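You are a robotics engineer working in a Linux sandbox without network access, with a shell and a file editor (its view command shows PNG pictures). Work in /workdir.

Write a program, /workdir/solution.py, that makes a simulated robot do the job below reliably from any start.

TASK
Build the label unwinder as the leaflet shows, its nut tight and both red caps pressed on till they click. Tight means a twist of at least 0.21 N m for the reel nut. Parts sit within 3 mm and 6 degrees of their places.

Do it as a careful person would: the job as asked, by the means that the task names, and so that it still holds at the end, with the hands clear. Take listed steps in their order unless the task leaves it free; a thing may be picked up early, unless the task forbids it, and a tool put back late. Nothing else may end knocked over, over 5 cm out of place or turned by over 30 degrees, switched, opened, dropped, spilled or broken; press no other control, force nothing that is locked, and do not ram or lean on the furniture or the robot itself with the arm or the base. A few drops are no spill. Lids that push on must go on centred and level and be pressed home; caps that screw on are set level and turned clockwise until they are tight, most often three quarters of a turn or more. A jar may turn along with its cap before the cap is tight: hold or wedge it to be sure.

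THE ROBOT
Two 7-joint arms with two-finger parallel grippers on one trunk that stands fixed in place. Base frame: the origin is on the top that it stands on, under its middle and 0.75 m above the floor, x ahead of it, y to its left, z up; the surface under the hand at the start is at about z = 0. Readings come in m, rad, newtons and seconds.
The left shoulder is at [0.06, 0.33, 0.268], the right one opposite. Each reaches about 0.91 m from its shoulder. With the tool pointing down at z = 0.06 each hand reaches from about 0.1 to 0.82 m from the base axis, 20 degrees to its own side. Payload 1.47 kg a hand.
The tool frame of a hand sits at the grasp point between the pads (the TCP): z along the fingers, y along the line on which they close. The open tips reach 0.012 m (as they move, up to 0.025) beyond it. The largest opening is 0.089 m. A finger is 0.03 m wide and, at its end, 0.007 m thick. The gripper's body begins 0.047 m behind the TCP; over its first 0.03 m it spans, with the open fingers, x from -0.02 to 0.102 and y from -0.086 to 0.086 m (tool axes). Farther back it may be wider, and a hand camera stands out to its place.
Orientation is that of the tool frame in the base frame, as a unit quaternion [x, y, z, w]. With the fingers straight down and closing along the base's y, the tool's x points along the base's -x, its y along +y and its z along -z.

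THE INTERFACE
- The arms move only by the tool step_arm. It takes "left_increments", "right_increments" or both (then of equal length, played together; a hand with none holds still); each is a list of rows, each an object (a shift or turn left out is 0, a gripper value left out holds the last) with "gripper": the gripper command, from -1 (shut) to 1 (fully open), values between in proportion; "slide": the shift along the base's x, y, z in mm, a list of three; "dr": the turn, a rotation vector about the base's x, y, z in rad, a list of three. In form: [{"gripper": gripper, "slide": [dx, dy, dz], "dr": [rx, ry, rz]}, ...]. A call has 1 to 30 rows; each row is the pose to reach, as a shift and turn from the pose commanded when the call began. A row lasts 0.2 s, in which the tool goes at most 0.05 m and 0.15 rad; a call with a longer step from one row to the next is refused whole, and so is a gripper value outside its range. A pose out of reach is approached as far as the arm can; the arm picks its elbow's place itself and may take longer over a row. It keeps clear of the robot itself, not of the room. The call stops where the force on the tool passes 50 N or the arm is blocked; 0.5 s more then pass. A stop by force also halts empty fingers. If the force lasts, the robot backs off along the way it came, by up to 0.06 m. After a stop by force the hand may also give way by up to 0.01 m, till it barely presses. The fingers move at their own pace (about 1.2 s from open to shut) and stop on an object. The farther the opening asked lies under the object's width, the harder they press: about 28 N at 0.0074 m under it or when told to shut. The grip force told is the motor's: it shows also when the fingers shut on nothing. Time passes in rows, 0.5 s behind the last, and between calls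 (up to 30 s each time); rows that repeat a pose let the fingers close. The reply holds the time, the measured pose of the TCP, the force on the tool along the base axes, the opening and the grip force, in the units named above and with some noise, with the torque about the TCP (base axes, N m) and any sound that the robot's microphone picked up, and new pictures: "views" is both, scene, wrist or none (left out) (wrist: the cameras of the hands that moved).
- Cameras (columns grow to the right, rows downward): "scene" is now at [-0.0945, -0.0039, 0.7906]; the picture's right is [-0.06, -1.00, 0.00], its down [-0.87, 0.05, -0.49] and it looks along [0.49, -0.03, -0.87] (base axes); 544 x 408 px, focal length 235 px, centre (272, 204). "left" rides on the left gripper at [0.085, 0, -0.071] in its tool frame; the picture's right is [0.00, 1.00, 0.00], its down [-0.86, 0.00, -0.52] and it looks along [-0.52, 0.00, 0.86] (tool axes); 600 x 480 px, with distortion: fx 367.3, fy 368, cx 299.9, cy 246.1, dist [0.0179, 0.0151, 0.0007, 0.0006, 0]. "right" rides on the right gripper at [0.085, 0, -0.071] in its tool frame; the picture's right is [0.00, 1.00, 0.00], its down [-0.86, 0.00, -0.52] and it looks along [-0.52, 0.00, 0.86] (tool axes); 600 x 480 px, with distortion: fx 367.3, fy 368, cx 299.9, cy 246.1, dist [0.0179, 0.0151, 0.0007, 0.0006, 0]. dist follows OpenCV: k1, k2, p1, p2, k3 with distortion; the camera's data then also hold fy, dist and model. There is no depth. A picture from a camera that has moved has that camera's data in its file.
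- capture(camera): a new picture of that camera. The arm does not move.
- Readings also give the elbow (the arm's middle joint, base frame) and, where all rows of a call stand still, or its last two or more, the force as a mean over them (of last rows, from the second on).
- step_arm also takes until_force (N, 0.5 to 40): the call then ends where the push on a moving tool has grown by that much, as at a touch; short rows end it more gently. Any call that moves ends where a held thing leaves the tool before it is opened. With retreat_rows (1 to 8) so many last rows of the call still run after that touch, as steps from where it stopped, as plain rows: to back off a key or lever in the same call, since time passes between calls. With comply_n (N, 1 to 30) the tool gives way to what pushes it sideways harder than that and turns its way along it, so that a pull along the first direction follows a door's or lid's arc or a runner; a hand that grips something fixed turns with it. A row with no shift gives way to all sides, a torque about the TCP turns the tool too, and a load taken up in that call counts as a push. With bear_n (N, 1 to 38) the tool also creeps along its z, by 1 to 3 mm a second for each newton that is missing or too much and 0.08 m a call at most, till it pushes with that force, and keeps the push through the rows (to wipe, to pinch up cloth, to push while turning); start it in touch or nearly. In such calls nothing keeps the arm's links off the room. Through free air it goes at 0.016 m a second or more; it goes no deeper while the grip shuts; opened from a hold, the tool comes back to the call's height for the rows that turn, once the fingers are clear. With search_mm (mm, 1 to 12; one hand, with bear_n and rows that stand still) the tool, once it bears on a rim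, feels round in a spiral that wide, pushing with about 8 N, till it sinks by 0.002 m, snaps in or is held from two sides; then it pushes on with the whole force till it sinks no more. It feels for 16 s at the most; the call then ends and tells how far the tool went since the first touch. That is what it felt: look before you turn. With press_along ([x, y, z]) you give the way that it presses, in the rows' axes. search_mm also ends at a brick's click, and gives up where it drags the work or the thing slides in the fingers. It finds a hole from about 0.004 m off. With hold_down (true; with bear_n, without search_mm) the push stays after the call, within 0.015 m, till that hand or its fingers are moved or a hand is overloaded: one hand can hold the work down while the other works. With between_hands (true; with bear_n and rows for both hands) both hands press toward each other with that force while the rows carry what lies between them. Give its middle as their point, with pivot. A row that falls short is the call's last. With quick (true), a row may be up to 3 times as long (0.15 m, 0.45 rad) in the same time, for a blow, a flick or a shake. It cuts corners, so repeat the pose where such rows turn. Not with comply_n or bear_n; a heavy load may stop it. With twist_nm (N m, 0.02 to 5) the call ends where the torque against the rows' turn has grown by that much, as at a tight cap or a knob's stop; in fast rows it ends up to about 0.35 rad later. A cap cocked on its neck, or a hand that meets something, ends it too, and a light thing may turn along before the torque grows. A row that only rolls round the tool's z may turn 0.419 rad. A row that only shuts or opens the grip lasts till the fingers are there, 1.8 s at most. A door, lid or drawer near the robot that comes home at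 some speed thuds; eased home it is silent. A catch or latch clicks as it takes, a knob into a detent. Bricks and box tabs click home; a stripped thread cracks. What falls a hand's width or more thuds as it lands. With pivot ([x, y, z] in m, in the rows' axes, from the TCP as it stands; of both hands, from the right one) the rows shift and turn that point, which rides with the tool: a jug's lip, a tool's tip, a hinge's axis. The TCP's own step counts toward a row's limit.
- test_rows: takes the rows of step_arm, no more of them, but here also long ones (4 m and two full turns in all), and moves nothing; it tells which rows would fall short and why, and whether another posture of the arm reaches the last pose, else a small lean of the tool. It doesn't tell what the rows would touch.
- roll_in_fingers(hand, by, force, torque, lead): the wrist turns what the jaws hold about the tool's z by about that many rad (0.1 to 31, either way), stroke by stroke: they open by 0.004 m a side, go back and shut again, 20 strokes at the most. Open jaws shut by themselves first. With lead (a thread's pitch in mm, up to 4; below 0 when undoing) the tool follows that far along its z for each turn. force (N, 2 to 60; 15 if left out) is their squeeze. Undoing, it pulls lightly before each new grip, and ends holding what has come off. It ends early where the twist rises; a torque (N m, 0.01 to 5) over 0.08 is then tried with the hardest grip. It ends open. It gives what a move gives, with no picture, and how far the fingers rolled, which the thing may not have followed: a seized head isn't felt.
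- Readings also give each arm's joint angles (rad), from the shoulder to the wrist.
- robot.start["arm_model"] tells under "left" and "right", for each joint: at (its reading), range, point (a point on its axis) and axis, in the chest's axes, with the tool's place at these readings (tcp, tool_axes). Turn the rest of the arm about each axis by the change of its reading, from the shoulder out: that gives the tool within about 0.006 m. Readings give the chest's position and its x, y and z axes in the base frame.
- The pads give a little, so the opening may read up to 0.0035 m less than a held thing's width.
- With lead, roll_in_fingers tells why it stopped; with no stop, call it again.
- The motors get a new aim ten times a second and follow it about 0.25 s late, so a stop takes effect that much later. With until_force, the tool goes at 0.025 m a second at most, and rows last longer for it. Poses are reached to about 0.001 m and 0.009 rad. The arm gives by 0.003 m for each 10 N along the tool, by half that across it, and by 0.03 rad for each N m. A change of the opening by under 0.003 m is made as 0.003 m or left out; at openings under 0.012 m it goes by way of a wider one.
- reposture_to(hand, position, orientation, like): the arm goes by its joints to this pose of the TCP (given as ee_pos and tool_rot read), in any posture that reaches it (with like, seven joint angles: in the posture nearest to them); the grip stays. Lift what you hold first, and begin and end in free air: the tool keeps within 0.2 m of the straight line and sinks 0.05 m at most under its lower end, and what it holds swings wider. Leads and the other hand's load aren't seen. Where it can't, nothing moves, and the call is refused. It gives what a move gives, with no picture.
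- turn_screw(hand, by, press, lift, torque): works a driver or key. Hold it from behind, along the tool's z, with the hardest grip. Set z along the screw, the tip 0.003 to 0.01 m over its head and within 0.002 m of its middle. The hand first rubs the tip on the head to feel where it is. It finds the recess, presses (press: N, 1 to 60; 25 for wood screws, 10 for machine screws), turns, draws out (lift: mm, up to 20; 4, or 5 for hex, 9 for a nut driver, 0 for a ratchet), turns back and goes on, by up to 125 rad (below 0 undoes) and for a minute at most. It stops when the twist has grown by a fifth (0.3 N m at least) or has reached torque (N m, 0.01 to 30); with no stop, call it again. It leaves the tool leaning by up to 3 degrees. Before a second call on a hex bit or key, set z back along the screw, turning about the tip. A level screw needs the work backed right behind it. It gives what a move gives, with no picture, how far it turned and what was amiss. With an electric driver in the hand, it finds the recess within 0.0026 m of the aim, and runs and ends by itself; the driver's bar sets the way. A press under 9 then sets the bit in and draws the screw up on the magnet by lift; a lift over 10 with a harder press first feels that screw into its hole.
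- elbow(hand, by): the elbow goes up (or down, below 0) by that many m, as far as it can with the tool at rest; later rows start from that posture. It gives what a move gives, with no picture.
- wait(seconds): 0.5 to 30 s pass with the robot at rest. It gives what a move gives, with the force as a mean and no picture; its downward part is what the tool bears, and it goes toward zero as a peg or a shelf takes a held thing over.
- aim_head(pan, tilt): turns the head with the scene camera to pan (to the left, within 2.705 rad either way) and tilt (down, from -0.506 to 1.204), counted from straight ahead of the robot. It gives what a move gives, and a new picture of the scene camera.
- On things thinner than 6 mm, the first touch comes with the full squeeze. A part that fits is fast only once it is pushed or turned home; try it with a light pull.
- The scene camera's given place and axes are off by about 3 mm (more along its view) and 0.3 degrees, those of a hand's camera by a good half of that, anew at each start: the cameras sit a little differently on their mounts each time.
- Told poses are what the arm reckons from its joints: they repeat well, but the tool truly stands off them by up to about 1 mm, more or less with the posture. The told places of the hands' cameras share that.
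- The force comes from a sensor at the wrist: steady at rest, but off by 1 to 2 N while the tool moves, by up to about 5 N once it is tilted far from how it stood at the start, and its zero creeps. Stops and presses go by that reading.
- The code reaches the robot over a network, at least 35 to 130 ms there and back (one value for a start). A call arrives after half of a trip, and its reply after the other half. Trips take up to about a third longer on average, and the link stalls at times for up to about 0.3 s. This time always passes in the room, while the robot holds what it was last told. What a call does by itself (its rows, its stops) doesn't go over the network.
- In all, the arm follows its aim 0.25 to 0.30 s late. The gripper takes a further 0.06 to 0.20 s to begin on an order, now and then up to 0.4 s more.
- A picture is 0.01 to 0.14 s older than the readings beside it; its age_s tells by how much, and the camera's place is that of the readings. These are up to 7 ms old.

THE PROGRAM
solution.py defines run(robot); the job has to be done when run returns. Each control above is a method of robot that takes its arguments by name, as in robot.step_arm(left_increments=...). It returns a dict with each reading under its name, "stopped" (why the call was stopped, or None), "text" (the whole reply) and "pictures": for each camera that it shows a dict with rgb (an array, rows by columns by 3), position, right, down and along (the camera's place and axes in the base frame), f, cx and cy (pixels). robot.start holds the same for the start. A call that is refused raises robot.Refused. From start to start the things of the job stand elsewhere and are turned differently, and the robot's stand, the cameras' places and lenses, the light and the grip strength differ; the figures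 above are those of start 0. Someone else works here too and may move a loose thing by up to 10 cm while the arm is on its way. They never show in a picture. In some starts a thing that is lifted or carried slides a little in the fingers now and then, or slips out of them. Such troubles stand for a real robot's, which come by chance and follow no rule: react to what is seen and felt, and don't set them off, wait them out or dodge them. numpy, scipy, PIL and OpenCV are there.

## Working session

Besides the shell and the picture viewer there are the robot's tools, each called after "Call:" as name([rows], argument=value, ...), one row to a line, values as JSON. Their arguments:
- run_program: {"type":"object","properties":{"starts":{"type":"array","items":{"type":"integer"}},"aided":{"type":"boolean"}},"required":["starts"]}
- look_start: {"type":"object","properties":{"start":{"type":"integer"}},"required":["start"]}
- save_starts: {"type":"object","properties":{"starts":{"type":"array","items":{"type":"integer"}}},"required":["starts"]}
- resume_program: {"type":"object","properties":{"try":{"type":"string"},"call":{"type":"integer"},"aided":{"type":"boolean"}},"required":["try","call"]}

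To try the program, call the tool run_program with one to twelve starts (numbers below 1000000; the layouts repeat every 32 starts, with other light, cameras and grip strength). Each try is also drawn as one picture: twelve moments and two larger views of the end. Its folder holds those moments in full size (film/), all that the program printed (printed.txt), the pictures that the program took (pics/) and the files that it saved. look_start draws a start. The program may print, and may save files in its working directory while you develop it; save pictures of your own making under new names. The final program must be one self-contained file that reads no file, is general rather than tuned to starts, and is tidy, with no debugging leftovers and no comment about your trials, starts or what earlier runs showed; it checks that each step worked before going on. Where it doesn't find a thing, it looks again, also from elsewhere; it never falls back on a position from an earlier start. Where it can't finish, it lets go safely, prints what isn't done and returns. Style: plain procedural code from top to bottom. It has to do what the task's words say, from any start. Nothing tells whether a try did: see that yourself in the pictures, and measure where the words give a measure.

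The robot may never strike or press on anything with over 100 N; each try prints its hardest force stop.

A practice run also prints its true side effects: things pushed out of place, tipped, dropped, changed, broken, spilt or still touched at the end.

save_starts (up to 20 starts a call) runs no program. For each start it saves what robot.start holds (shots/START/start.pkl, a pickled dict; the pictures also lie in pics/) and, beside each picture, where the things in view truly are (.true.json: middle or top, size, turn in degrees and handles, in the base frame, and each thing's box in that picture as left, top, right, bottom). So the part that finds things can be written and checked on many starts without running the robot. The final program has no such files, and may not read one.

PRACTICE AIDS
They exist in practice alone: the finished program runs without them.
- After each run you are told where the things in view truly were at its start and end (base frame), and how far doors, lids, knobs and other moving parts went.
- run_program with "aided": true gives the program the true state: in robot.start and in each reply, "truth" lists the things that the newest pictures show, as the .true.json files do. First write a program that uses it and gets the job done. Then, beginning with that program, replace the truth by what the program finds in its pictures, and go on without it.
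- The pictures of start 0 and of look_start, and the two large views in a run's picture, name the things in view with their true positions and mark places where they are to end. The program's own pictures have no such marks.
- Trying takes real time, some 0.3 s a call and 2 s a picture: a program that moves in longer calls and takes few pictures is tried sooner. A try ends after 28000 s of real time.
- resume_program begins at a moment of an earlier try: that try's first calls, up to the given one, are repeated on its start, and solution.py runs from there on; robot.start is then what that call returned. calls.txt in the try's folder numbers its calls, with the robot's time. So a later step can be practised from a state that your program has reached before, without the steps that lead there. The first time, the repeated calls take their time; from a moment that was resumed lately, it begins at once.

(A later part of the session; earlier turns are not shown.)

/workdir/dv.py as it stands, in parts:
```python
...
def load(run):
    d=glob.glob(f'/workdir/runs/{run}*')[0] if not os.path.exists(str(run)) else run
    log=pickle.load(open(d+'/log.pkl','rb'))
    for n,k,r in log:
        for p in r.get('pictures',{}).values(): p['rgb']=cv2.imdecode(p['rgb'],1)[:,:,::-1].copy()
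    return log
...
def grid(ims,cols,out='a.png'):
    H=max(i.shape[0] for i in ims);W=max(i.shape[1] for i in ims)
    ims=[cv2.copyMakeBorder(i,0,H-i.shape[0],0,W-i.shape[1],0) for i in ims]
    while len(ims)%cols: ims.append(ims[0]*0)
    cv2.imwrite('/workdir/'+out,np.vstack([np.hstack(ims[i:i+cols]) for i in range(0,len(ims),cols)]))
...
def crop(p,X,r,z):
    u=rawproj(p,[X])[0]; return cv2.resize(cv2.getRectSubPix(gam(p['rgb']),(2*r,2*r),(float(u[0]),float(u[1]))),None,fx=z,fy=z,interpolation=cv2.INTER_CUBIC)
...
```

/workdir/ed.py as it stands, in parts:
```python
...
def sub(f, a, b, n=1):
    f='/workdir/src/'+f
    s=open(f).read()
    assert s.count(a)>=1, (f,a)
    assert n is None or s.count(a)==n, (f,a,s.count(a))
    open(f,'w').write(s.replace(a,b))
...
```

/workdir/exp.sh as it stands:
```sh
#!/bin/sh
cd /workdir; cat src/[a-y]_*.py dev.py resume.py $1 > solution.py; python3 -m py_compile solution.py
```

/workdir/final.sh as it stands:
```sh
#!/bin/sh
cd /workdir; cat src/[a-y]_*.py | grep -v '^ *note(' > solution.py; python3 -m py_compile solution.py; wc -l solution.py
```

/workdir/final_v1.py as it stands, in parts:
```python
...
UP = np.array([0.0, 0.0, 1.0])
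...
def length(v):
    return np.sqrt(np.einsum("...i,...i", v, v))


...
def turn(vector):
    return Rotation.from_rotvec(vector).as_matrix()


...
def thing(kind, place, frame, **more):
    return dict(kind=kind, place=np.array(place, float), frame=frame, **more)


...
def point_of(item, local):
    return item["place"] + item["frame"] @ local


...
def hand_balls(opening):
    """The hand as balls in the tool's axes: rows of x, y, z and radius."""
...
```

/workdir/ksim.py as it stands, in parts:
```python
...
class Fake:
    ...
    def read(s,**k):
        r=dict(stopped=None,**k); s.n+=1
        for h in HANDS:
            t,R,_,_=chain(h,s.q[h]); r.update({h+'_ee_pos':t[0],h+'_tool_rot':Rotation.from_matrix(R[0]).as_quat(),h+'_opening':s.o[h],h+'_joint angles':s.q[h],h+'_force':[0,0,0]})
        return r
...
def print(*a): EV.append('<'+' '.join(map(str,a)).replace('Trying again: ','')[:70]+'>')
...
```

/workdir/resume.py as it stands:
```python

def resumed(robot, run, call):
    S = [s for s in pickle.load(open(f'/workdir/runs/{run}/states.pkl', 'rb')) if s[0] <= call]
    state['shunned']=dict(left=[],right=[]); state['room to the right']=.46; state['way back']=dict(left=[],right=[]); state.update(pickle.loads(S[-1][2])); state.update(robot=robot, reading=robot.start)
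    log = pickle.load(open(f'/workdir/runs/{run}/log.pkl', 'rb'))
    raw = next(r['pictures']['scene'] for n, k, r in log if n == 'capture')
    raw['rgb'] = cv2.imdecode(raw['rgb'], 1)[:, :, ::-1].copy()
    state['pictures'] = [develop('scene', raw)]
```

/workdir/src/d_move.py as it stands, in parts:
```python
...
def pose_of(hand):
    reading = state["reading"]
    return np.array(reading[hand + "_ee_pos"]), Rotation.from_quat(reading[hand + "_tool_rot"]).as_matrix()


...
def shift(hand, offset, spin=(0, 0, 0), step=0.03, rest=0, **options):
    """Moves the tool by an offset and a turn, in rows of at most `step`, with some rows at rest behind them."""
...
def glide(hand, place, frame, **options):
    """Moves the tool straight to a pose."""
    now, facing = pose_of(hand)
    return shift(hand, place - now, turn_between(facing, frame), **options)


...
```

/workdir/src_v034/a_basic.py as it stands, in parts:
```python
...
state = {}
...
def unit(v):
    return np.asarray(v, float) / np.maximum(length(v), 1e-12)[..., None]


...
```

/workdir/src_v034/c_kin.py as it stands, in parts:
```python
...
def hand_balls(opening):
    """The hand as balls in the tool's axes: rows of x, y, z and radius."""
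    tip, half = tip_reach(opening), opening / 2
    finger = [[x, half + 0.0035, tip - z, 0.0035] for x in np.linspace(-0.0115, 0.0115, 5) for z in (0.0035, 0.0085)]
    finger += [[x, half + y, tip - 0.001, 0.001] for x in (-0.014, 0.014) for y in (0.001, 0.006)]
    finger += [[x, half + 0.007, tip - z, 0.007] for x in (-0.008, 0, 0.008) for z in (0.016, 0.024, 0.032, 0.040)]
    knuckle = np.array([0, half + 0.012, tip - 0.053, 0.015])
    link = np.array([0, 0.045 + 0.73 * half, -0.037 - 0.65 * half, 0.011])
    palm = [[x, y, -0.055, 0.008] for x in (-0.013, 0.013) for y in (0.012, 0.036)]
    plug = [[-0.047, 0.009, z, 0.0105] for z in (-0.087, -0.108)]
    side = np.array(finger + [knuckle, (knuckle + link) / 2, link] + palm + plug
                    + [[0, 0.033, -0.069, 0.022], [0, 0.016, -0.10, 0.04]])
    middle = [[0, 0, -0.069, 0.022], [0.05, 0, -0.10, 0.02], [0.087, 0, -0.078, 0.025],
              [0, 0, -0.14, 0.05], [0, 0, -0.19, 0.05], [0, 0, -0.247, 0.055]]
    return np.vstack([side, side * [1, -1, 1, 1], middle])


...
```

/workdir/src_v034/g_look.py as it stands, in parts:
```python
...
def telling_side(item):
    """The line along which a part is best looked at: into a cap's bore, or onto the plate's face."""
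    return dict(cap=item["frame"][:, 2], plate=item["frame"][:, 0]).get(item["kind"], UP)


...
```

```bash
cd /workdir && cat > /tmp/c.py <<'E'
exec(open('/workdir/dv.py').read())
log=load('045_start456')
ims=[]
for i in range(14,29):
    n,k,r=log[i]
    if n=='capture':
        p=r['pictures']['right']
        X=[.344,-.2923,.0078]
        if i==28:
            rr=log[27][2]; X=np.array(rr['right_ee_pos'])+Rotation.from_quat(rr['right_tool_rot']).as_matrix()@[-.0087,0,.0233]
        s=unit(np.array(p['position'])-X); print(i,s,s@[-.51,.86,0]); ims.append(crop(p,X,40,3))
grid(ims,5)
E
python3 /tmp/c.py
```

```text
14 [-0.1635  0.704   0.6911] 0.6888592865617609
16 [0.0357 0.4438 0.8954] 0.36347310782509296
18 [-0.4321  0.0871  0.8976] 0.29524568949236
22 [-0.1485  0.2572  0.9549] 0.2969238172743029
28 [-0.0351  0.0558  0.9978] 0.0658788633630602
```

View /workdir/a.png

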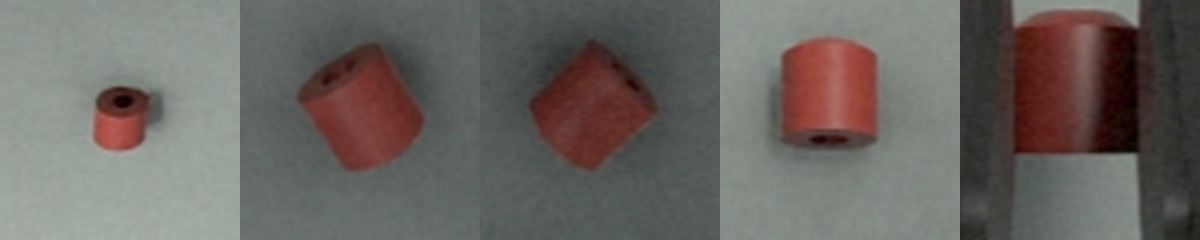

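```bash
cd /workdir && python3 - <<'E'
from ed import *
sub('g_look.py','''    """The line along which a part is best looked at: into a cap's bore, or onto the plate's face."""
    return dict(cap=item["frame"][:, 2], plate''','''    """The line along which a part is best looked at: into a lying cap's bore, or onto the plate's face."""
    return dict(cap=item["frame"][:, 2] * [1, 1, 0], plate''')
E
sed -n 179,187p runs/040_start455/calls.txt; cat runs/040_start455/pics/213_right.json; cat > solution.py <<'E'
import numpy as np, pickle
def run(robot):
    print('\n'.join(l for l in robot.start['text'].split('\n') if 'left' not in l and 'chest' not in l))
    robot.capture(camera='right')
    pickle.dump({k:v for k,v in robot.start.items() if k!='pictures'}, open('st.pkl','wb'))
E
```

```text
179 515.1 s reposture_to
180 516.1 s step_arm
181 516.2 s capture
182 518.6 s step_arm
183 520.3 s step_arm
184 521.1 s step_arm
185 522.3 s step_arm
186 523.4 s reposture_to
187 524.9 s reposture_to
{"position": [0.5707, -0.3157, 0.1253], "right": [-0.589, 0.8081, -0.0041], "down": [0.5004, 0.3687, 0.7834], "along": [0.6346, 0.4594, -0.6215], "f": 367.3, "cx": 299.9, "cy": 246.1, "fy": 368.0, "dist": [0.0179, 0.0151, 0.0007, 0.0006, 0], "model": "radial", "age_s": 0.032}
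```

Call:
resume_program(try="040_start455", call=183)

```text
start 455: the program ran to its end; ended at 520 s after 1 calls; force stops 0; side effects: un plate is still touched; picture: runs/046_start455/film.png
truly, at the start (base frame, m): unwinder base middle [0.324, -0.143, 0.054], turned -156.0 degrees; reel disc middle [0.151, 0.144, 0.019], turned -41.0 degrees; reel disc middle [0.242, 0.066, 0.019], turned -41.0 degrees; pickup label roll middle [0.087, 0.07, 0.029], turned -41.0 degrees; brass bush middle [0.178, -0.009, 0.014], turned -41.0 degrees; guide roller middle [0.644, -0.392, 0.009], turned -133.0 degrees; guide roller middle [0.679, -0.236, 0.009], turned -54.0 degrees; peel plate middle [0.631, -0.29, 0.038], turned -42.0 degrees; reel nut middle [0.576, -0.331, 0.016], turned -1.0 degrees; pin cap middle [0.542, -0.358, 0.016], turned -69.0 degrees; pin cap middle [0.552, -0.267, 0.016], turned -13.0 degrees; unwinder leaflet middle [0.532, 0.049, 0.133], turned -44.0 degrees; guide board middle [0.559, -0.28, 0.012], turned -42.0 degrees
truly, at the end (base frame, m): unwinder base middle [0.324, -0.143, 0.054], turned -155.0 degrees; reel disc middle [0.369, -0.122, 0.083], turned -70.0 degrees; reel disc middle [0.369, -0.122, 0.038], turned -43.0 degrees; guide roller middle [0.26, -0.147, 0.044], turned -145.0 degrees; guide roller middle [0.679, -0.236, 0.009], turned -54.0 degrees; peel plate middle [0.631, -0.29, 0.038], turned -42.0 degrees; reel nut middle [0.369, -0.122, 0.102], turned 10.0 degrees; pin cap middle [0.552, -0.267, 0.016], turned -13.0 degrees; guide board middle [0.559, -0.28, 0.012], turned -42.0 degrees; unwinder leaflet middle [0.532, 0.049, 0.133], turned -44.0 degrees; right window handle middle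 [0.526, 0.285, 0.527], turned to 0.0 degrees (shut 0.0, open 90.0)
truly, parts that move: right window handle turns from 0 (shut) to 90 (open) degrees: 0 at the start, 0 to 0 on the way, 0 at the end
clock: 520.3
right_ee_pos: [0.6731, -0.2414, 0.0348]
right_tool_rot: [-0.305, 0.936, 0.058, 0.168]
right_force: [0.7, -0.2, 0.9]
right_moment: [-0.01, 0.14, 0.04]
right_opening: 0.036
right_finger_force: 0.0
right_joint angles: [0.119, 0.607, 0.012, 1.894, 0.483, 0.365, 2.21]
right_elbow: [0.2691, -0.3051, 0.4789]
right joints allow a turn about the tool's z of: [1.222, -6.283]
head pan, tilt: [0.01, 1.084]
stopped in row 2 (right hand): the force on the tool changed by as much as was asked; the commanded pose now lies on the row's line, as far along as the tool got
```

```bash
cd /workdir && cp final_v1.py solution.py; cat > /tmp/c.py <<'E'
exec(open('/workdir/dv.py').read())
t=np.array([0.6731,-0.2414,0.0348]); R=Rotation.from_quat([-0.305,0.936,0.058,0.168]).as_matrix()
pl=thing('plate',[.631,-.29,.038],turn(np.radians(-42)*UP))
for y in (-.022,-.011,0,.011,.022):
    p=point_of(pl,[0,y,.03]); q=(p-t)@R; B=hand_balls(.036); d=length(B[:,:3]-q)-B[:,3]; print(q*1000, round(d.min()*1000,1), B[d.argmin()]*1000)
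print(R)
E
python3 /tmp/c.py; ls runs/046_start455/film runs/046_start455; python3 - <<'E'
import cv2,glob
im=cv2.imread('/workdir/runs/046_start455/film.png'); print(im.shape)
E
```

```text
[ 67.2363 -18.709  -60.6506] 7.3 [ 87.   0. -78.  25.]
[ 57.1546 -16.4521 -56.8736] 15.1 [ 87.   0. -78.  25.]
[ 47.073  -14.1951 -53.0966] 24.2 [ 87.   0. -78.  25.]
[ 36.9913 -11.9382 -49.3195] 16.7 [ 13. -12. -55.   8.]
[ 26.9096  -9.6812 -45.5425] 9.0 [ 13. -12. -55.   8.]
[[-0.7577 -0.59    0.2789]
 [-0.5511  0.8074  0.2109]
 [-0.3496  0.0061 -0.9369]]
runs/046_start455:
calls.txt
film
film.png
pics
printed.txt
solution.py
st.pkl

runs/046_start455/film:
00_0s.png
01_23s.png
02_44s.png
03_66s.png
04_85s.png
05_103s.png
06_151s.png
07_184s.png
08_218s.png
09_368s.png
10_438s.png
11_520s.png
(1000, 1280, 3)
```

View /workdir/runs/046_start455/film.png

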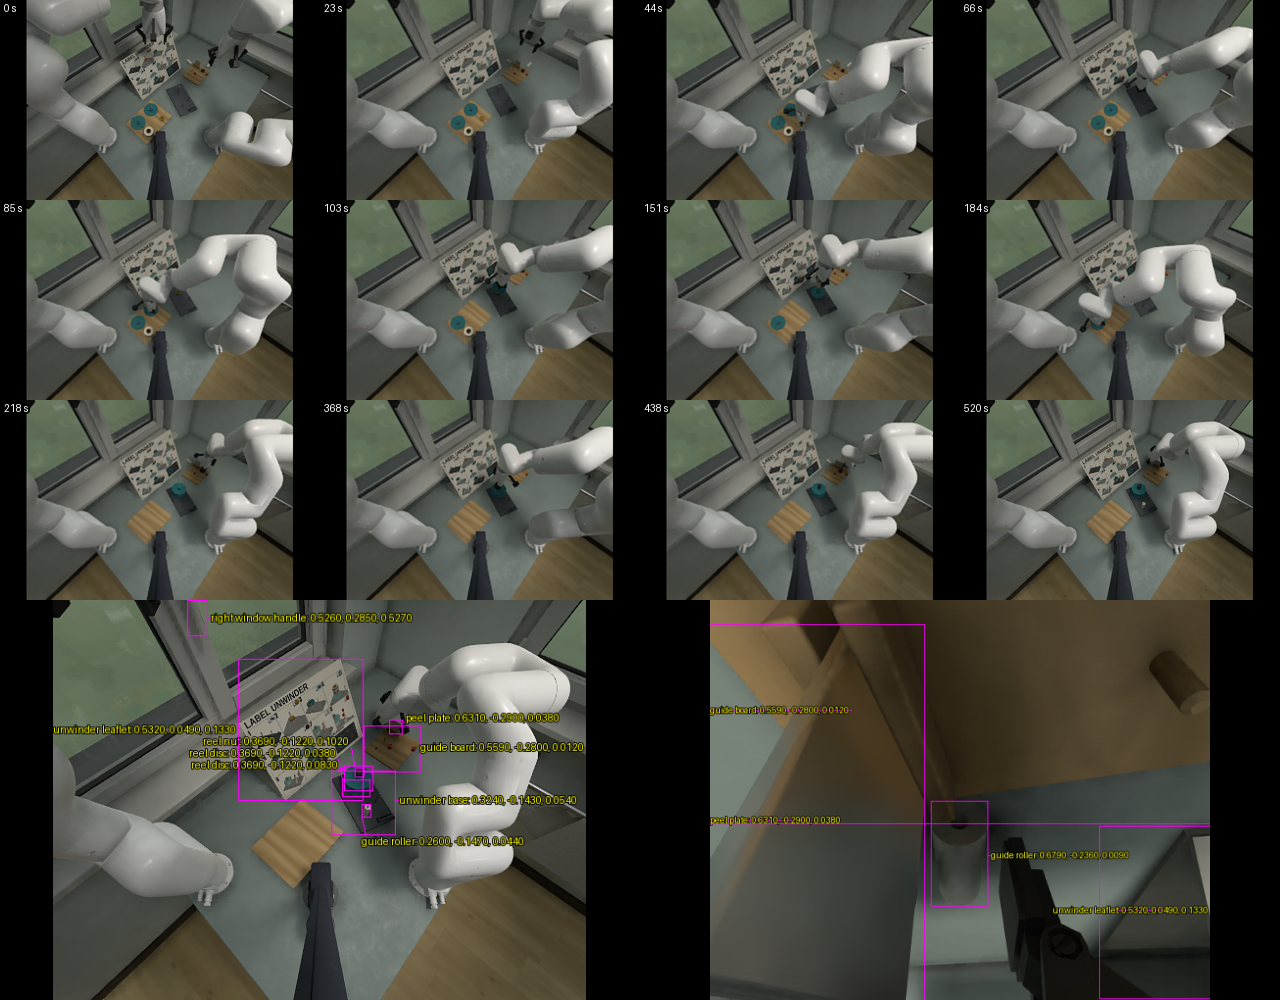

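```bash
cd /workdir && cat > e11.py <<'E'
def _run(robot):
    state.update(robot=robot, reading=robot.start, clicked=False); h='right'
    p0,R = pose_of(h)
    for dx,dy in ((0,0),(4,0),(-5,0),(-12,0),(-25,0),(-10,5),(-10,-5),(0,-5)):
        o = p0 + R@[dx/1000,dy/1000,0]
        shift(h, -R[:,2]*(0.02+(pose_of(h)[0]-p0)@R[:,2]))
        glide(h, o-0.02*R[:,2], R)
        r = glide(h, o+0.005*R[:,2], R, step=0.001, until_force=1.5)
        print(dx,dy,(pose_of(h)[0]-p0)@R*1000, bool(r['stopped']), np.array(r['right_force'])@R)
    shift(h, -0.03*R[:,2])
E
./exp.sh e11.py
```

```text
(no output)
```

Call:
resume_program(try="040_start455", call=183)

```text
start 455: the program ran to its end; ended at 579 s after 25 calls; force stops 0; side effects: none; picture: runs/047_start455/film.png
truly, at the start (base frame, m): unwinder base middle [0.324, -0.143, 0.054], turned -156.0 degrees; reel disc middle [0.151, 0.144, 0.019], turned -41.0 degrees; reel disc middle [0.242, 0.066, 0.019], turned -41.0 degrees; pickup label roll middle [0.087, 0.07, 0.029], turned -41.0 degrees; brass bush middle [0.178, -0.009, 0.014], turned -41.0 degrees; guide roller middle [0.644, -0.392, 0.009], turned -133.0 degrees; guide roller middle [0.679, -0.236, 0.009], turned -54.0 degrees; peel plate middle [0.631, -0.29, 0.038], turned -42.0 degrees; reel nut middle [0.576, -0.331, 0.016], turned -1.0 degrees; pin cap middle [0.542, -0.358, 0.016], turned -69.0 degrees; pin cap middle [0.552, -0.267, 0.016], turned -13.0 degrees; unwinder leaflet middle [0.532, 0.049, 0.133], turned -44.0 degrees; guide board middle [0.559, -0.28, 0.012], turned -42.0 degrees
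truly, at the end (base frame, m): unwinder base middle [0.324, -0.143, 0.054], turned -155.0 degrees; reel disc middle [0.369, -0.122, 0.083], turned -70.0 degrees; reel disc middle [0.369, -0.122, 0.038], turned -43.0 degrees; pickup label roll middle [0.37, -0.122, 0.052], turned -3.0 degrees; guide roller middle [0.26, -0.147, 0.044], turned -145.0 degrees; guide roller middle [0.679, -0.236, 0.009], turned -54.0 degrees; peel plate middle [0.63, -0.29, 0.038], turned -42.0 degrees; reel nut middle [0.369, -0.122, 0.102], turned 10.0 degrees; pin cap middle [0.542, -0.358, 0.016], turned -69.0 degrees; pin cap middle [0.552, -0.267, 0.016], turned -13.0 degrees; guide board middle [0.559, -0.28, 0.012], turned -42.0 degrees; unwinder leaflet middle [0.532, 0.049, 0.133], turned -44.0 degrees; right window handle middle [0.526, 0.285, 0.527], turned to 0.0 degrees (shut 0.0, open 90.0)
truly, parts that move: right window handle turns from 0 (shut) to 90 (open) degrees: 0 at the start, 0 to 0 on the way, 0 at the end
0 0 [-0.1  0.4  0.2] True [-0.8 -0.8 -0.5]
4 0 [ 3.7 -0.2 -1.1] True [-0.8 -0.7 -1.1]
-5 0 [-5.6  0.9  4.9] False [-0.6 -0.7 -0.3]
-12 0 [-12.6  -0.1   4.8] False [-0.1 -0.8 -0.2]
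-25 0 [-26.    0.7   4.6] False [-0.6 -0.9 -0.5]
-10 5 [-9.7  4.7  4.9] False [-0.5 -1.2 -0.1]
-10 -5 [-10.9  -5.3   4.6] False [-0.5 -1.1  0.1]
0 -5 [-0.2 -5.   0.4] True [-1.2 -0.9 -0.9]
```

```bash
cd /workdir && cp final_v1.py solution.py && python3 - <<'E'
from ed import *
sub('c_kin.py','''    palm = [[x, y, -0.055, 0.008] for x in (-0.013, 0.013) for y in (0.012, 0.036)]
''','''    palm = [[x, y, -0.055, 0.008] for x in (-0.013, 0.013) for y in (0.012, 0.036)]
    palm += [[0.026, y, -0.054, 0.008] for y in (0.006, 0.018)]
''')
E
export OMP_NUM_THREADS=1 OPENBLAS_NUM_THREADS=1
(python3 ksim.py 1024 1040; python3 ksim.py 2048 2064) > /tmp/k1.txt 2>&1 &
(python3 ksim.py 1040 1056; python3 ksim.py 2064 2080) > /tmp/k2.txt 2>&1; wait
cat /tmp/k1.txt /tmp/k2.txt | grep -c " ok "; cat /tmp/k1.txt /tmp/k2.txt | awk 'NF>6 || $2!="ok"' | cut -c1-500
```

```text
Still running in the background as job /tmp/bash_jobs.1000/44bced413a66 (pid 9393).
```

```bash
cat /tmp/bash_jobs.1000/44bced413a66/stdout /tmp/bash_jobs.1000/44bced413a66/stderr; cat /tmp/k1.txt /tmp/k2.txt | awk '$1<2048{printf "%d:%s ", $1%32, $6}'
```

```text
64
0:2 1:0 2:2 3:1 4:2 5:1 6:1 7:2 8:1 9:0 10:0 11:2 12:4 13:2 14:1 15:2 16:1 17:2 18:4 19:1 20:3 21:2 22:1 23:1 24:1 25:4 26:4 27:4 28:3 29:3 30:1 31:3 
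```

```bash
cd /workdir && ./final.sh && awk 'length>120' solution.py; cp solution.py final_v2.py; md5sum solution.py; diff final_v1.py final_v2.py
```

```text
1843 solution.py
f2dd8daa19de770f58311bf993175b91  solution.py
320a321
>     palm += [[0.026, y, -0.054, 0.008] for y in (0.006, 0.018)]
500,501c501,502
< def swing(hand, goal):
<     """Goes by the joints straight to a posture, in two halves if the tool's path bulges."""
---
> def swing(hand, goal, splits=3):
>     """Goes by the joints straight to a posture; in two halves if the tool's path bulges or the robot refuses it."""
507,509c508,516
<         swing(hand, (start + goal) / 2)
<     reply = command("reposture_to", hand=hand, position=tcp[-1].tolist(),
<                     orientation=Rotation.from_matrix(rot[-1]).as_quat().tolist(), like=goal.tolist())
---
>         swing(hand, (start + goal) / 2, splits)
>     try:
>         reply = command("reposture_to", hand=hand, position=tcp[-1].tolist(),
>                         orientation=Rotation.from_matrix(rot[-1]).as_quat().tolist(), like=goal.tolist())
>     except Trouble:
>         if not splits:
>             raise
>         swing(hand, (joints_of(hand) + goal) / 2, splits - 1)
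>         return swing(hand, goal, splits - 1)
1122,1123c1129,1130
<     """The line along which a part is best looked at: into a cap's bore, or onto the plate's face."""
<     return dict(cap=item["frame"][:, 2], plate=item["frame"][:, 0]).get(item["kind"], UP)
---
>     """The line along which a part is best looked at: into a lying cap's bore, or onto the plate's face."""
>     return dict(cap=item["frame"][:, 2] * [1, 1, 0], plate=item["frame"][:, 0]).get(item["kind"], UP)
1798a1806,1816
> def give_up_load(hand, seat):
>     """Leaves the held part on a free spot or, if the arm cannot get to one, on what lies right below."""
>     try:
>         set_down(hand, seat)
>     except Trouble:
>         place, frame = pose_of(hand)
>         glide(hand, place * [1, 1, 0], frame, until_force=2, step=0.003)
>         let_go(hand)
>         glide(hand, place, frame)
> 
> 
1803c1821
<             set_down(carrier(), seat)
---
>             give_up_load(carrier(), seat)
```

Call:
run_program(starts=[465,466,468,469,471,472,474,475,477,478,487,488])

```text
start 465: the program ran to its end; ended at 686 s after 287 calls; force stops 0; side effects: none; picture: runs/048_start465/film.png
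truly, at the start (base frame, m): unwinder base middle [0.279, -0.063, 0.054], turned -49.0 degrees; reel disc middle [0.382, 0.27, 0.019], turned -94.0 degrees; reel disc middle [0.373, 0.15, 0.019], turned -94.0 degrees; pickup label roll middle [0.285, 0.277, 0.029], turned -94.0 degrees; brass bush middle [0.198, 0.165, 0.006], turned -53.0 degrees; guide roller middle [0.283, -0.315, 0.036], turned 82.0 degrees; guide roller middle [0.366, -0.285, 0.036], turned 177.0 degrees; peel plate middle [0.359, -0.364, 0.038], turned -91.0 degrees; reel nut middle [0.291, -0.227, 0.016], turned -94.0 degrees; pin cap middle [0.348, -0.39, 0.016], turned -156.0 degrees; unwinder leaflet middle [0.558, -0.033, 0.133], turned -88.0 degrees; right window handle middle [0.729, 0.089, 0.527], turned to 0.0 degrees (shut 0.0, open 90.0); reel board middle [0.338, 0.213, 0.004], turned -94.0 degrees; guide board middle [0.32, -0.303, 0.012], turned -91.0 degrees
truly, at the end (base frame, m): unwinder base middle [0.279, -0.062, 0.054], turned -49.0 degrees; reel disc middle [0.246, -0.024, 0.083], turned -24.0 degrees; reel disc middle [0.247, -0.025, 0.038], turned -57.0 degrees; guide roller middle [0.301, -0.122, 0.044], turned 85.0 degrees; guide roller middle [0.326, -0.068, 0.044], turned 166.0 degrees; peel plate middle [0.366, -0.119, 0.046], turned -49.0 degrees; reel nut middle [0.246, -0.025, 0.102], turned -112.0 degrees
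truly, parts that move: right window handle turns from 0 (shut) to 90 (open) degrees: 0 at the start, 0 to 0 on the way, 0 at the end
The unwinder is built.

start 466: the program ran to its end; ended at 1024 s after 439 calls; force stops 0; side effects: none; picture: runs/048_start466/film.png
truly, at the start (base frame, m): unwinder base middle [0.259, -0.22, 0.054], turned -154.0 degrees; reel disc middle [0.132, 0.167, 0.019], turned 54.0 degrees; reel disc middle [0.22, 0.028, 0.019], turned -56.0 degrees; pickup label roll middle [0.072, 0.073, 0.029], turned -56.0 degrees; brass bush middle [0.111, 0.024, 0.014], turned 6.0 degrees; guide roller middle [0.317, -0.33, 0.028], turned -15.0 degrees; guide roller middle [0.374, -0.408, 0.036], turned 25.0 degrees; peel plate middle [0.504, -0.417, 0.038], turned -64.0 degrees; reel nut middle [0.436, -0.501, 0.013], turned -159.0 degrees; pin cap middle [0.46, -0.431, 0.016], turned 25.0 degrees; pin cap middle [0.413, -0.335, 0.016], turned 63.0 degrees; unwinder leaflet middle [0.5, -0.053, 0.133], turned -55.0 degrees; guide board middle [0.441, -0.381, 0.012], turned -64.0 degrees
truly, at the end (base frame, m): unwinder base middle [0.259, -0.22, 0.054], turned -154.0 degrees; reel disc middle [0.304, -0.198, 0.083], turned 156.0 degrees; reel disc middle [0.304, -0.198, 0.038], turned -97.0 degrees; guide roller middle [0.195, -0.226, 0.044], turned 140.0 degrees; guide roller middle [0.241, -0.264, 0.044], turned -71.0 degrees; peel plate middle [0.181, -0.29, 0.046], turned 26.0 degrees; reel nut middle [0.304, -0.198, 0.102], turned 144.0 degrees; pin cap middle [0.241, -0.264, 0.08], turned -180.0 degrees; pin cap middle [0.195, -0.226, 0.08], turned -108.0 degrees; right window handle middle [0.545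, 0.182, 0.527], turned to 0.0 degrees (shut 0.0, open 90.0)
truly, parts that move: right window handle turns from 0 (shut) to 90 (open) degrees: 0 at the start, 0 to 0 on the way, 0 at the end; right window sash turns from 0 (shut) to 80 (open) degrees: 0 at the start, 0 to 0 on the way, 0 at the end
Trying again: the right arm did not get through: stopped (right hand): the held thing left the tool; the commanded pose is now the measured one.
Trying again: the roll has left the fingers.
Trying again: the fingers did not get round the cap.
Trying again: the cap has left the fingers.
The unwinder is built.

start 468: the program ran to its end; ended at 968 s after 458 calls; force stops 0; side effects: none; picture: runs/048_start468/film.png
truly, at the start (base frame, m): unwinder base middle [0.245, -0.034, 0.054], turned -89.0 degrees; reel disc middle [0.324, 0.283, 0.019], turned -98.0 degrees; reel disc middle [0.308, 0.164, 0.019], turned -98.0 degrees; pickup label roll middle [0.227, 0.297, 0.029], turned -98.0 degrees; brass bush middle [0.229, 0.177, 0.014], turned 87.0 degrees; guide roller middle [0.247, -0.217, 0.036], turned -136.0 degrees; guide roller middle [0.2, -0.168, 0.022], turned -157.0 degrees; peel plate middle [0.287, -0.34, 0.038], turned -93.0 degrees; pin cap middle [0.326, -0.229, 0.016], turned 143.0 degrees; unwinder leaflet middle [0.491, -0.058, 0.133], turned -95.0 degrees; guide board middle [0.249, -0.278, 0.012], turned -93.0 degrees
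truly, at the end (base frame, m): unwinder base middle [0.245, -0.034, 0.054], turned -89.0 degrees; reel disc middle [0.245, 0.016, 0.083], turned -50.0 degrees; reel disc middle [0.244, 0.016, 0.038], turned -23.0 degrees; pickup label roll middle [0.244, 0.016, 0.052], turned -139.0 degrees; guide roller middle [0.278, -0.069, 0.044], turned 100.0 degrees; guide roller middle [0.224, -0.095, 0.044], turned 71.0 degrees; peel plate middle [0.275, -0.134, 0.046], turned 91.0 degrees; reel nut middle [0.245, 0.016, 0.102], turned -90.0 degrees; pin cap middle [0.224, -0.094, 0.08], turned 111.0 degrees; pin cap middle [0.278, -0.069, 0.08], turned 24.0 degrees
Trying again: the bush has left the fingers.
Trying again: the disc has left the fingers.
Trying again: the left arm did not get through: stopped (left hand): the held thing left the tool; the commanded pose is now the measured one.
Trying again: the fingers did not get round the plate.
Trying again: the left arm did not get through: stopped (left hand): the held thing left the tool; the commanded pose is now the measured one.
The unwinder is built.

start 469: the program ran to its end; ended at 749 s after 323 calls; force stops 0; side effects: none; picture: runs/048_start469/film.png
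truly, at the start (base frame, m): unwinder base middle [0.328, -0.081, 0.054], turned -137.0 degrees; reel disc middle [0.123, 0.209, 0.019], turned 28.0 degrees; reel disc middle [0.237, 0.09, 0.019], turned -45.0 degrees; pickup label roll middle [0.146, 0.037, 0.029], turned 47.0 degrees; brass bush middle [0.006, 0.124, 0.011], turned 93.0 degrees; guide roller middle [0.518, -0.253, 0.036], turned -62.0 degrees; guide roller middle [0.453, -0.235, 0.036], turned -93.0 degrees; peel plate middle [0.595, -0.279, 0.038], turned -45.0 degrees; reel nut middle [0.506, -0.143, 0.009], turned -23.0 degrees; pin cap middle [0.646, -0.33, 0.008], turned -136.0 degrees; pin cap middle [0.496, -0.293, 0.016], turned -45.0 degrees; unwinder leaflet middle [0.508, 0.083, 0.133], turned -47.0 degrees; right window handle middle [0.526, 0.301, 0.527], turned to 0.0 degrees (shut 0.0, open 90.0); guide board middle [0.525, -0.265, 0.012], turned -45.0 degrees; reel board middle [0.166, 0.105, 0.004], turned -45.0 degrees
truly, at the end (base frame, m): unwinder base middle [0.328, -0.081, 0.054], turned -137.0 degrees; reel disc middle [0.365, -0.047, 0.083], turned 41.0 degrees; reel disc middle [0.365, -0.047, 0.038], turned -23.0 degrees; pickup label roll middle [0.366, -0.047, 0.052], turned 91.0 degrees; guide roller middle [0.324, -0.128, 0.044], turned 9.0 degrees; guide roller middle [0.269, -0.106, 0.044], turned -24.0 degrees; peel plate middle [0.274, -0.17, 0.046], turned 43.0 degrees; reel nut middle [0.365, -0.047, 0.102], turned -40.0 degrees; pin cap middle [0.324, -0.128, 0.08], turned -95.0 degrees; pin cap middle [0.269, -0.105, 0.08], turned -46.0 degrees; right window handle middle [0.526, 0.301, 0.527], turned to 0.0 degrees (shut 0.0, open 90.0)
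truly, parts that move: right window handle turns from 0 (shut) to 90 (open) degrees: 0 at the start, 0 to 0 on the way, 0 at the end
Trying again: no clear way for the left arm.
Trying again: the fingers did not get round the roll.
The unwinder is built.

start 471: the program ran to its end; ended at 638 s after 266 calls; force stops 0; side effects: none; picture: runs/048_start471/film.png
truly, at the start (base frame, m): unwinder base middle [0.321, -0.173, 0.054], turned 62.0 degrees; reel disc middle [0.182, 0.154, 0.019], turned -49.0 degrees; reel disc middle [0.261, 0.064, 0.019], turned -49.0 degrees; pickup label roll middle [0.108, 0.09, 0.029], turned -49.0 degrees; brass bush middle [0.123, -0.05, 0.006], turned 32.0 degrees; guide roller middle [0.525, -0.328, 0.036], turned 166.0 degrees; guide roller middle [0.494, -0.172, 0.009], turned 40.0 degrees; peel plate middle [0.591, -0.342, 0.038], turned -50.0 degrees; reel nut middle [0.459, -0.244, 0.009], turned -125.0 degrees; pin cap middle [0.641, -0.333, 0.008], turned 131.0 degrees; pin cap middle [0.549, -0.428, 0.008], turned -143.0 degrees; unwinder leaflet middle [0.523, 0.025, 0.133], turned -49.0 degrees; guide board middle [0.521, -0.322, 0.012], turned -50.0 degrees; reel board middle [0.191, 0.083, 0.004], turned -49.0 degrees
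truly, at the end (base frame, m): unwinder base middle [0.32, -0.173, 0.054], turned 62.0 degrees; reel disc middle [0.297, -0.218, 0.083], turned -147.0 degrees; reel disc middle [0.297, -0.218, 0.038], turned -102.0 degrees; guide roller middle [0.368, -0.13, 0.044], turned -95.0 degrees; guide roller middle [0.309, -0.128, 0.044], turned -171.0 degrees; peel plate middle [0.341, -0.071, 0.046], turned -118.0 degrees; reel nut middle [0.297, -0.218, 0.102], turned -119.0 degrees; pin cap middle [0.368, -0.13, 0.08], turned -123.0 degrees; pin cap middle [0.308, -0.127, 0.08], turned -68.0 degrees; right window handle middle [0.564, 0.242, 0.527], turned to 0.0 degrees (shut 0.0, open 90.0)
truly, parts that move: right window handle turns from 0 (shut) to 90 (open) degrees: 0 at the start, 0 to 0 on the way, 0 at the end
Trying again: the roll is not where it was.
The unwinder is built.

start 472: the program ran to its end; ended at 710 s after 316 calls; force stops 0; side effects: none; picture: runs/048_start472/film.png
truly, at the start (base frame, m): unwinder base middle [0.327, -0.126, 0.054], turned -53.0 degrees; reel disc middle [0.151, 0.143, 0.019], turned -52.0 degrees; reel disc middle [0.212, 0.038, 0.019], turned 40.0 degrees; pickup label roll middle [0.074, 0.082, 0.029], turned -52.0 degrees; brass bush middle [0.112, -0.017, 0.014], turned 53.0 degrees; guide roller middle [0.44, -0.314, 0.036], turned 65.0 degrees; guide roller middle [0.485, -0.233, 0.036], turned -41.0 degrees; peel plate middle [0.552, -0.341, 0.038], turned -47.0 degrees; reel nut middle [0.468, -0.442, 0.013], turned 162.0 degrees; pin cap middle [0.412, -0.339, 0.016], turned 99.0 degrees; pin cap middle [0.533, -0.241, 0.008], turned 115.0 degrees; unwinder leaflet middle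 [0.477, 0.039, 0.133], turned -50.0 degrees; right window handle middle [0.518, 0.255, 0.527], turned to 0.0 degrees (shut 0.0, open 90.0); guide board middle [0.482, -0.324, 0.012], turned -47.0 degrees; reel board middle [0.156, 0.071, 0.004], turned -52.0 degrees
truly, at the end (base frame, m): unwinder base middle [0.327, -0.126, 0.054], turned -53.0 degrees; reel disc middle [0.297, -0.087, 0.083], turned 7.0 degrees; reel disc middle [0.297, -0.086, 0.038], turned 15.0 degrees; guide roller middle [0.347, -0.187, 0.044], turned 111.0 degrees; guide roller middle [0.374, -0.135, 0.044], turned 30.0 degrees; peel plate middle [0.411, -0.189, 0.046], turned -53.0 degrees; reel nut middle [0.297, -0.087, 0.102], turned -63.0 degrees; pin cap middle [0.374, -0.135, 0.08], turned 163.0 degrees; right window handle middle [0.518, 0.255, 0.527], turned to 0.0 degrees (shut 0.0, open 90.0)
truly, parts that move: right window handle turns from 0 (shut) to 90 (open) degrees: 0 at the start, 0 to 0 on the way, 0 at the end
Trying again: the right arm did not get through: stopped (right hand): the held thing left the tool; the commanded pose is now the measured one.
Trying again: the right arm did not get through: stopped (right hand): the held thing left the tool; the commanded pose is now the measured one.
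Trying again: the cap has left the fingers.
The unwinder is built.

start 474: the program ran to its end; ended at 795 s after 358 calls; force stops 0; side effects: none; picture: runs/048_start474/film.png
truly, at the start (base frame, m): unwinder base middle [0.337, -0.138, 0.054], turned 42.0 degrees; reel disc middle [0.144, 0.166, 0.019], turned -48.0 degrees; reel disc middle [0.228, 0.057, 0.019], turned -42.0 degrees; pickup label roll middle [0.072, 0.1, 0.029], turned -48.0 degrees; brass bush middle [0.092, -0.03, 0.006], turned 34.0 degrees; guide roller middle [0.528, -0.274, 0.036], turned 5.0 degrees; guide roller middle [0.581, -0.403, 0.009], turned 39.0 degrees; peel plate middle [0.561, -0.338, 0.038], turned -50.0 degrees; reel nut middle [0.39, -0.333, 0.012], turned -152.0 degrees; pin cap middle [0.599, -0.284, 0.008], turned -61.0 degrees; pin cap middle [0.579, -0.361, 0.016], turned 74.0 degrees; unwinder leaflet middle [0.504, 0.021, 0.133], turned -50.0 degrees; right window handle middle [0.535, 0.246, 0.527], turned to 0.0 degrees (shut 0.0, open 90.0); reel board middle [0.155, 0.095, 0.004], turned -48.0 degrees; guide board middle [0.492, -0.318, 0.012], turned -50.0 degrees
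truly, at the end (base frame, m): unwinder base middle [0.336, -0.138, 0.054], turned 42.0 degrees; reel disc middle [0.3, -0.171, 0.083], turned -137.0 degrees; reel disc middle [0.299, -0.171, 0.038], turned -89.0 degrees; guide roller middle [0.396, -0.114, 0.044], turned 102.0 degrees; guide roller middle [0.341, -0.091, 0.044], turned -33.0 degrees; peel plate middle [0.391, -0.05, 0.046], turned 42.0 degrees; reel nut middle [0.299, -0.172, 0.102], turned 144.0 degrees; pin cap middle [0.341, -0.091, 0.08], turned -33.0 degrees; pin cap middle [0.395, -0.114, 0.08], turned 77.0 degrees; right window handle middle [0.535, 0.246, 0.527], turned to 0.0 degrees (shut 0.0, open 90.0)
truly, parts that move: right window handle turns from 0 (shut) to 90 (open) degrees: 0 at the start, 0 to 0 on the way, 0 at the end
The unwinder is built.

start 475: the program ran to its end; ended at 809 s after 346 calls; force stops 0; side effects: none; picture: runs/048_start475/film.png
truly, at the start (base frame, m): unwinder base middle [0.225, 0.079, 0.054], turned -142.0 degrees; reel disc middle [0.317, 0.423, 0.019], turned 109.0 degrees; reel disc middle [0.32, 0.288, 0.019], turned -87.0 degrees; pickup label roll middle [0.217, 0.404, 0.029], turned -87.0 degrees; brass bush middle [0.198, 0.335, 0.014], turned -48.0 degrees; guide roller middle [0.268, -0.303, 0.009], turned -5.0 degrees; guide roller middle [0.375, -0.135, 0.009], turned -94.0 degrees; peel plate middle [0.302, -0.23, 0.038], turned -93.0 degrees; reel nut middle [0.204, -0.182, 0.016], turned 39.0 degrees; pin cap middle [0.259, -0.095, 0.016], turned 117.0 degrees; pin cap middle [0.33, -0.153, 0.016], turned -115.0 degrees; unwinder leaflet middle [0.501, 0.081, 0.133], turned -88.0 degrees;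 reel board middle [0.277, 0.346, 0.004], turned -87.0 degrees; guide board middle [0.266, -0.168, 0.012], turned -93.0 degrees
truly, at the end (base frame, m): unwinder base middle [0.225, 0.079, 0.054], turned -142.0 degrees; reel disc middle [0.265, 0.11, 0.038], turned -20.0 degrees; reel disc middle [0.265, 0.11, 0.083], turned -55.0 degrees; guide roller middle [0.217, 0.033, 0.044], turned 103.0 degrees; guide roller middle [0.165, 0.06, 0.044], turned -59.0 degrees; peel plate middle [0.164, -0.005, 0.046], turned 38.0 degrees; reel nut middle [0.265, 0.11, 0.102], turned 11.0 degrees; pin cap middle [0.165, 0.059, 0.08], turned 74.0 degrees; pin cap middle [0.218, 0.032, 0.08], turned -22.0 degrees
The unwinder is built.

start 477: the program ran to its end; ended at 777 s after 326 calls; force stops 0; side effects: none; picture: runs/048_start477/film.png
truly, at the start (base frame, m): unwinder base middle [0.275, -0.22, 0.054], turned -9.0 degrees; reel disc middle [0.17, 0.114, 0.019], turned -56.0 degrees; reel disc middle [0.237, 0.014, 0.019], turned -56.0 degrees; pickup label roll middle [0.089, 0.059, 0.029], turned -56.0 degrees; brass bush middle [0.094, -0.098, 0.006], turned 128.0 degrees; guide roller middle [0.608, -0.443, 0.009], turned 34.0 degrees; guide roller middle [0.469, -0.43, 0.036], turned 177.0 degrees; peel plate middle [0.52, -0.417, 0.038], turned -56.0 degrees; reel nut middle [0.519, -0.463, 0.012], turned 46.0 degrees; pin cap middle [0.449, -0.469, 0.016], turned 22.0 degrees; pin cap middle [0.422, -0.332, 0.016], turned -62.0 degrees; guide board middle [0.453, -0.389, 0.012], turned -56.0 degrees; unwinder leaflet middle [0.497, -0.04, 0.133], turned -61.0 degrees; reel board middle [0.171, 0.042, 0.004], turned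 -56.0 degrees
truly, at the end (base frame, m): unwinder base middle [0.275, -0.221, 0.054], turned -9.0 degrees; reel disc middle [0.225, -0.213, 0.083], turned -141.0 degrees; reel disc middle [0.225, -0.212, 0.038], turned -32.0 degrees; guide roller middle [0.314, -0.195, 0.044], turned -122.0 degrees; guide roller middle [0.33, -0.252, 0.044], turned -122.0 degrees; peel plate middle [0.378, -0.208, 0.046], turned -9.0 degrees; reel nut middle [0.225, -0.213, 0.102], turned -38.0 degrees; pin cap middle [0.33, -0.252, 0.08], turned -6.0 degrees; pin cap middle [0.314, -0.195, 0.08], turned -15.0 degrees; right window handle middle [0.561, 0.166, 0.527], turned to 0.0 degrees (shut 0.0, open 90.0)
truly, parts that move: right window handle turns from 0 (shut) to 90 (open) degrees: 0 at the start, 0 to 0 on the way, 0 at the end
The unwinder is built.

start 478: the program ran to its end; ended at 752 s after 299 calls; force stops 0; side effects: none; picture: runs/048_start478/film.png
truly, at the start (base frame, m): unwinder base middle [0.273, -0.058, 0.054], turned 168.0 degrees; reel disc middle [0.329, 0.31, 0.019], turned -90.0 degrees; reel disc middle [0.33, 0.19, 0.019], turned -90.0 degrees; pickup label roll middle [0.231, 0.309, 0.029], turned -90.0 degrees; brass bush middle [0.148, 0.179, 0.006], turned -166.0 degrees; guide roller middle [0.225, -0.18, 0.036], turned 68.0 degrees; guide roller middle [0.407, -0.247, 0.009], turned 92.0 degrees; peel plate middle [0.329, -0.325, 0.038], turned -90.0 degrees; reel nut middle [0.222, -0.297, 0.016], turned 7.0 degrees; pin cap middle [0.286, -0.275, 0.016], turned -31.0 degrees; pin cap middle [0.295, -0.241, 0.016], turned 77.0 degrees; unwinder leaflet middle [0.517, -0.013, 0.133], turned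 -90.0 degrees; guide board middle [0.289, -0.265, 0.012], turned -90.0 degrees; reel board middle [0.29, 0.25, 0.004], turned -90.0 degrees
truly, at the end (base frame, m): unwinder base middle [0.273, -0.058, 0.054], turned 168.0 degrees; reel disc middle [0.322, -0.068, 0.083], turned 171.0 degrees; reel disc middle [0.322, -0.069, 0.038], turned -128.0 degrees; pickup label roll middle [0.321, -0.069, 0.052], turned -117.0 degrees; guide roller middle [0.219, -0.024, 0.044], turned 48.0 degrees; guide roller middle [0.232, -0.083, 0.044], turned -119.0 degrees; peel plate middle [0.169, -0.065, 0.046], turned -12.0 degrees; reel nut middle [0.322, -0.069, 0.102], turned 9.0 degrees; pin cap middle [0.219, -0.024, 0.08], turned -43.0 degrees; pin cap middle [0.232, -0.082, 0.08], turned 142.0 degrees
Trying again: the nut has left the fingers.
The unwinder is built.

start 487: the program ran to its end; ended at 789 s after 321 calls; force stops 0; side effects: none; picture: runs/048_start487/film.png
truly, at the start (base frame, m): unwinder base middle [0.324, -0.143, 0.054], turned -156.0 degrees; reel disc middle [0.151, 0.144, 0.019], turned -41.0 degrees; reel disc middle [0.242, 0.066, 0.019], turned -41.0 degrees; pickup label roll middle [0.087, 0.07, 0.029], turned -41.0 degrees; brass bush middle [0.178, -0.009, 0.014], turned -41.0 degrees; guide roller middle [0.644, -0.392, 0.009], turned -133.0 degrees; guide roller middle [0.679, -0.236, 0.009], turned -54.0 degrees; peel plate middle [0.631, -0.29, 0.038], turned -42.0 degrees; reel nut middle [0.576, -0.331, 0.016], turned -1.0 degrees; pin cap middle [0.542, -0.358, 0.016], turned -69.0 degrees; pin cap middle [0.552, -0.267, 0.016], turned -13.0 degrees; unwinder leaflet middle [0.532, 0.049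, 0.133], turned -44.0 degrees; guide board middle [0.559, -0.28, 0.012], turned -42.0 degrees; reel board middle [0.17, 0.075, 0.004], turned -41.0 degrees
truly, at the end (base frame, m): unwinder base middle [0.324, -0.143, 0.054], turned -156.0 degrees; reel disc middle [0.369, -0.122, 0.083], turned -43.0 degrees; reel disc middle [0.37, -0.122, 0.038], turned -96.0 degrees; guide roller middle [0.26, -0.147, 0.044], turned -158.0 degrees; guide roller middle [0.306, -0.186, 0.044], turned -87.0 degrees; peel plate middle [0.245, -0.21, 0.046], turned -155.0 degrees; reel nut middle [0.369, -0.122, 0.102], turned 25.0 degrees; pin cap middle [0.26, -0.147, 0.08], turned -105.0 degrees; pin cap middle [0.305, -0.186, 0.08], turned 52.0 degrees; right window handle middle [0.526, 0.285, 0.527], turned to 0.0 degrees (shut 0.0, open 90.0)
truly, parts that move: right window handle turns from 0 (shut) to 90 (open) degrees: 0 at the start, 0 to 0 on the way, 0 at the end
Trying again: the disc did not go on.
The unwinder is built.

start 488: the program ran to its end; ended at 733 s after 296 calls; force stops 0; side effects: none; picture: runs/048_start488/film.png
truly, at the start (base frame, m): unwinder base middle [0.352, -0.087, 0.054], turned -43.0 degrees; reel disc middle [0.156, 0.174, 0.019], turned -45.0 degrees; reel disc middle [0.241, 0.089, 0.019], turned -45.0 degrees; pickup label roll middle [0.087, 0.105, 0.029], turned -45.0 degrees; brass bush middle [0.131, 0.002, 0.012], turned -30.0 degrees; guide roller middle [0.513, -0.36, 0.036], turned -124.0 degrees; guide roller middle [0.417, -0.258, 0.036], turned -24.0 degrees; peel plate middle [0.597, -0.285, 0.038], turned -47.0 degrees; reel nut middle [0.511, -0.145, 0.012], turned 21.0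 degrees; pin cap middle [0.622, -0.301, 0.016], turned 109.0 degrees; pin cap middle [0.497, -0.296, 0.016], turned -47.0 degrees; unwinder leaflet middle [0.49, 0.085, 0.133], turned -44.0 degrees; guide board middle [0.527, -0.268, 0.012], turned -47.0 degrees; right window handle middle [0.519, 0.3, 0.527], turned to 0.0 degrees (shut 0.0, open 90.0); reel board middle [0.17, 0.104, 0.004], turned -45.0 degrees
truly, at the end (base frame, m): unwinder base middle [0.352, -0.087, 0.054], turned -43.0 degrees; reel disc middle [0.316, -0.053, 0.083], turned -42.0 degrees; reel disc middle [0.315, -0.054, 0.038], turned -18.0 degrees; guide roller middle [0.399, -0.087, 0.044], turned -60.0 degrees; guide roller middle [0.381, -0.144, 0.044], turned 25.0 degrees; peel plate middle [0.444, -0.135, 0.046], turned 137.0 degrees; reel nut middle [0.315, -0.053, 0.102], turned -85.0 degrees; pin cap middle [0.399, -0.088, 0.08], turned 169.0 degrees; pin cap middle [0.38, -0.144, 0.08], turned 66.0 degrees; right window handle middle [0.519, 0.3, 0.527], turned to 0.0 degrees (shut 0.0, open 90.0)
truly, parts that move: right window handle turns from 0 (shut) to 90 (open) degrees: 0 at the start, 0 to 0 on the way, 0 at the end
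The unwinder is built.
```

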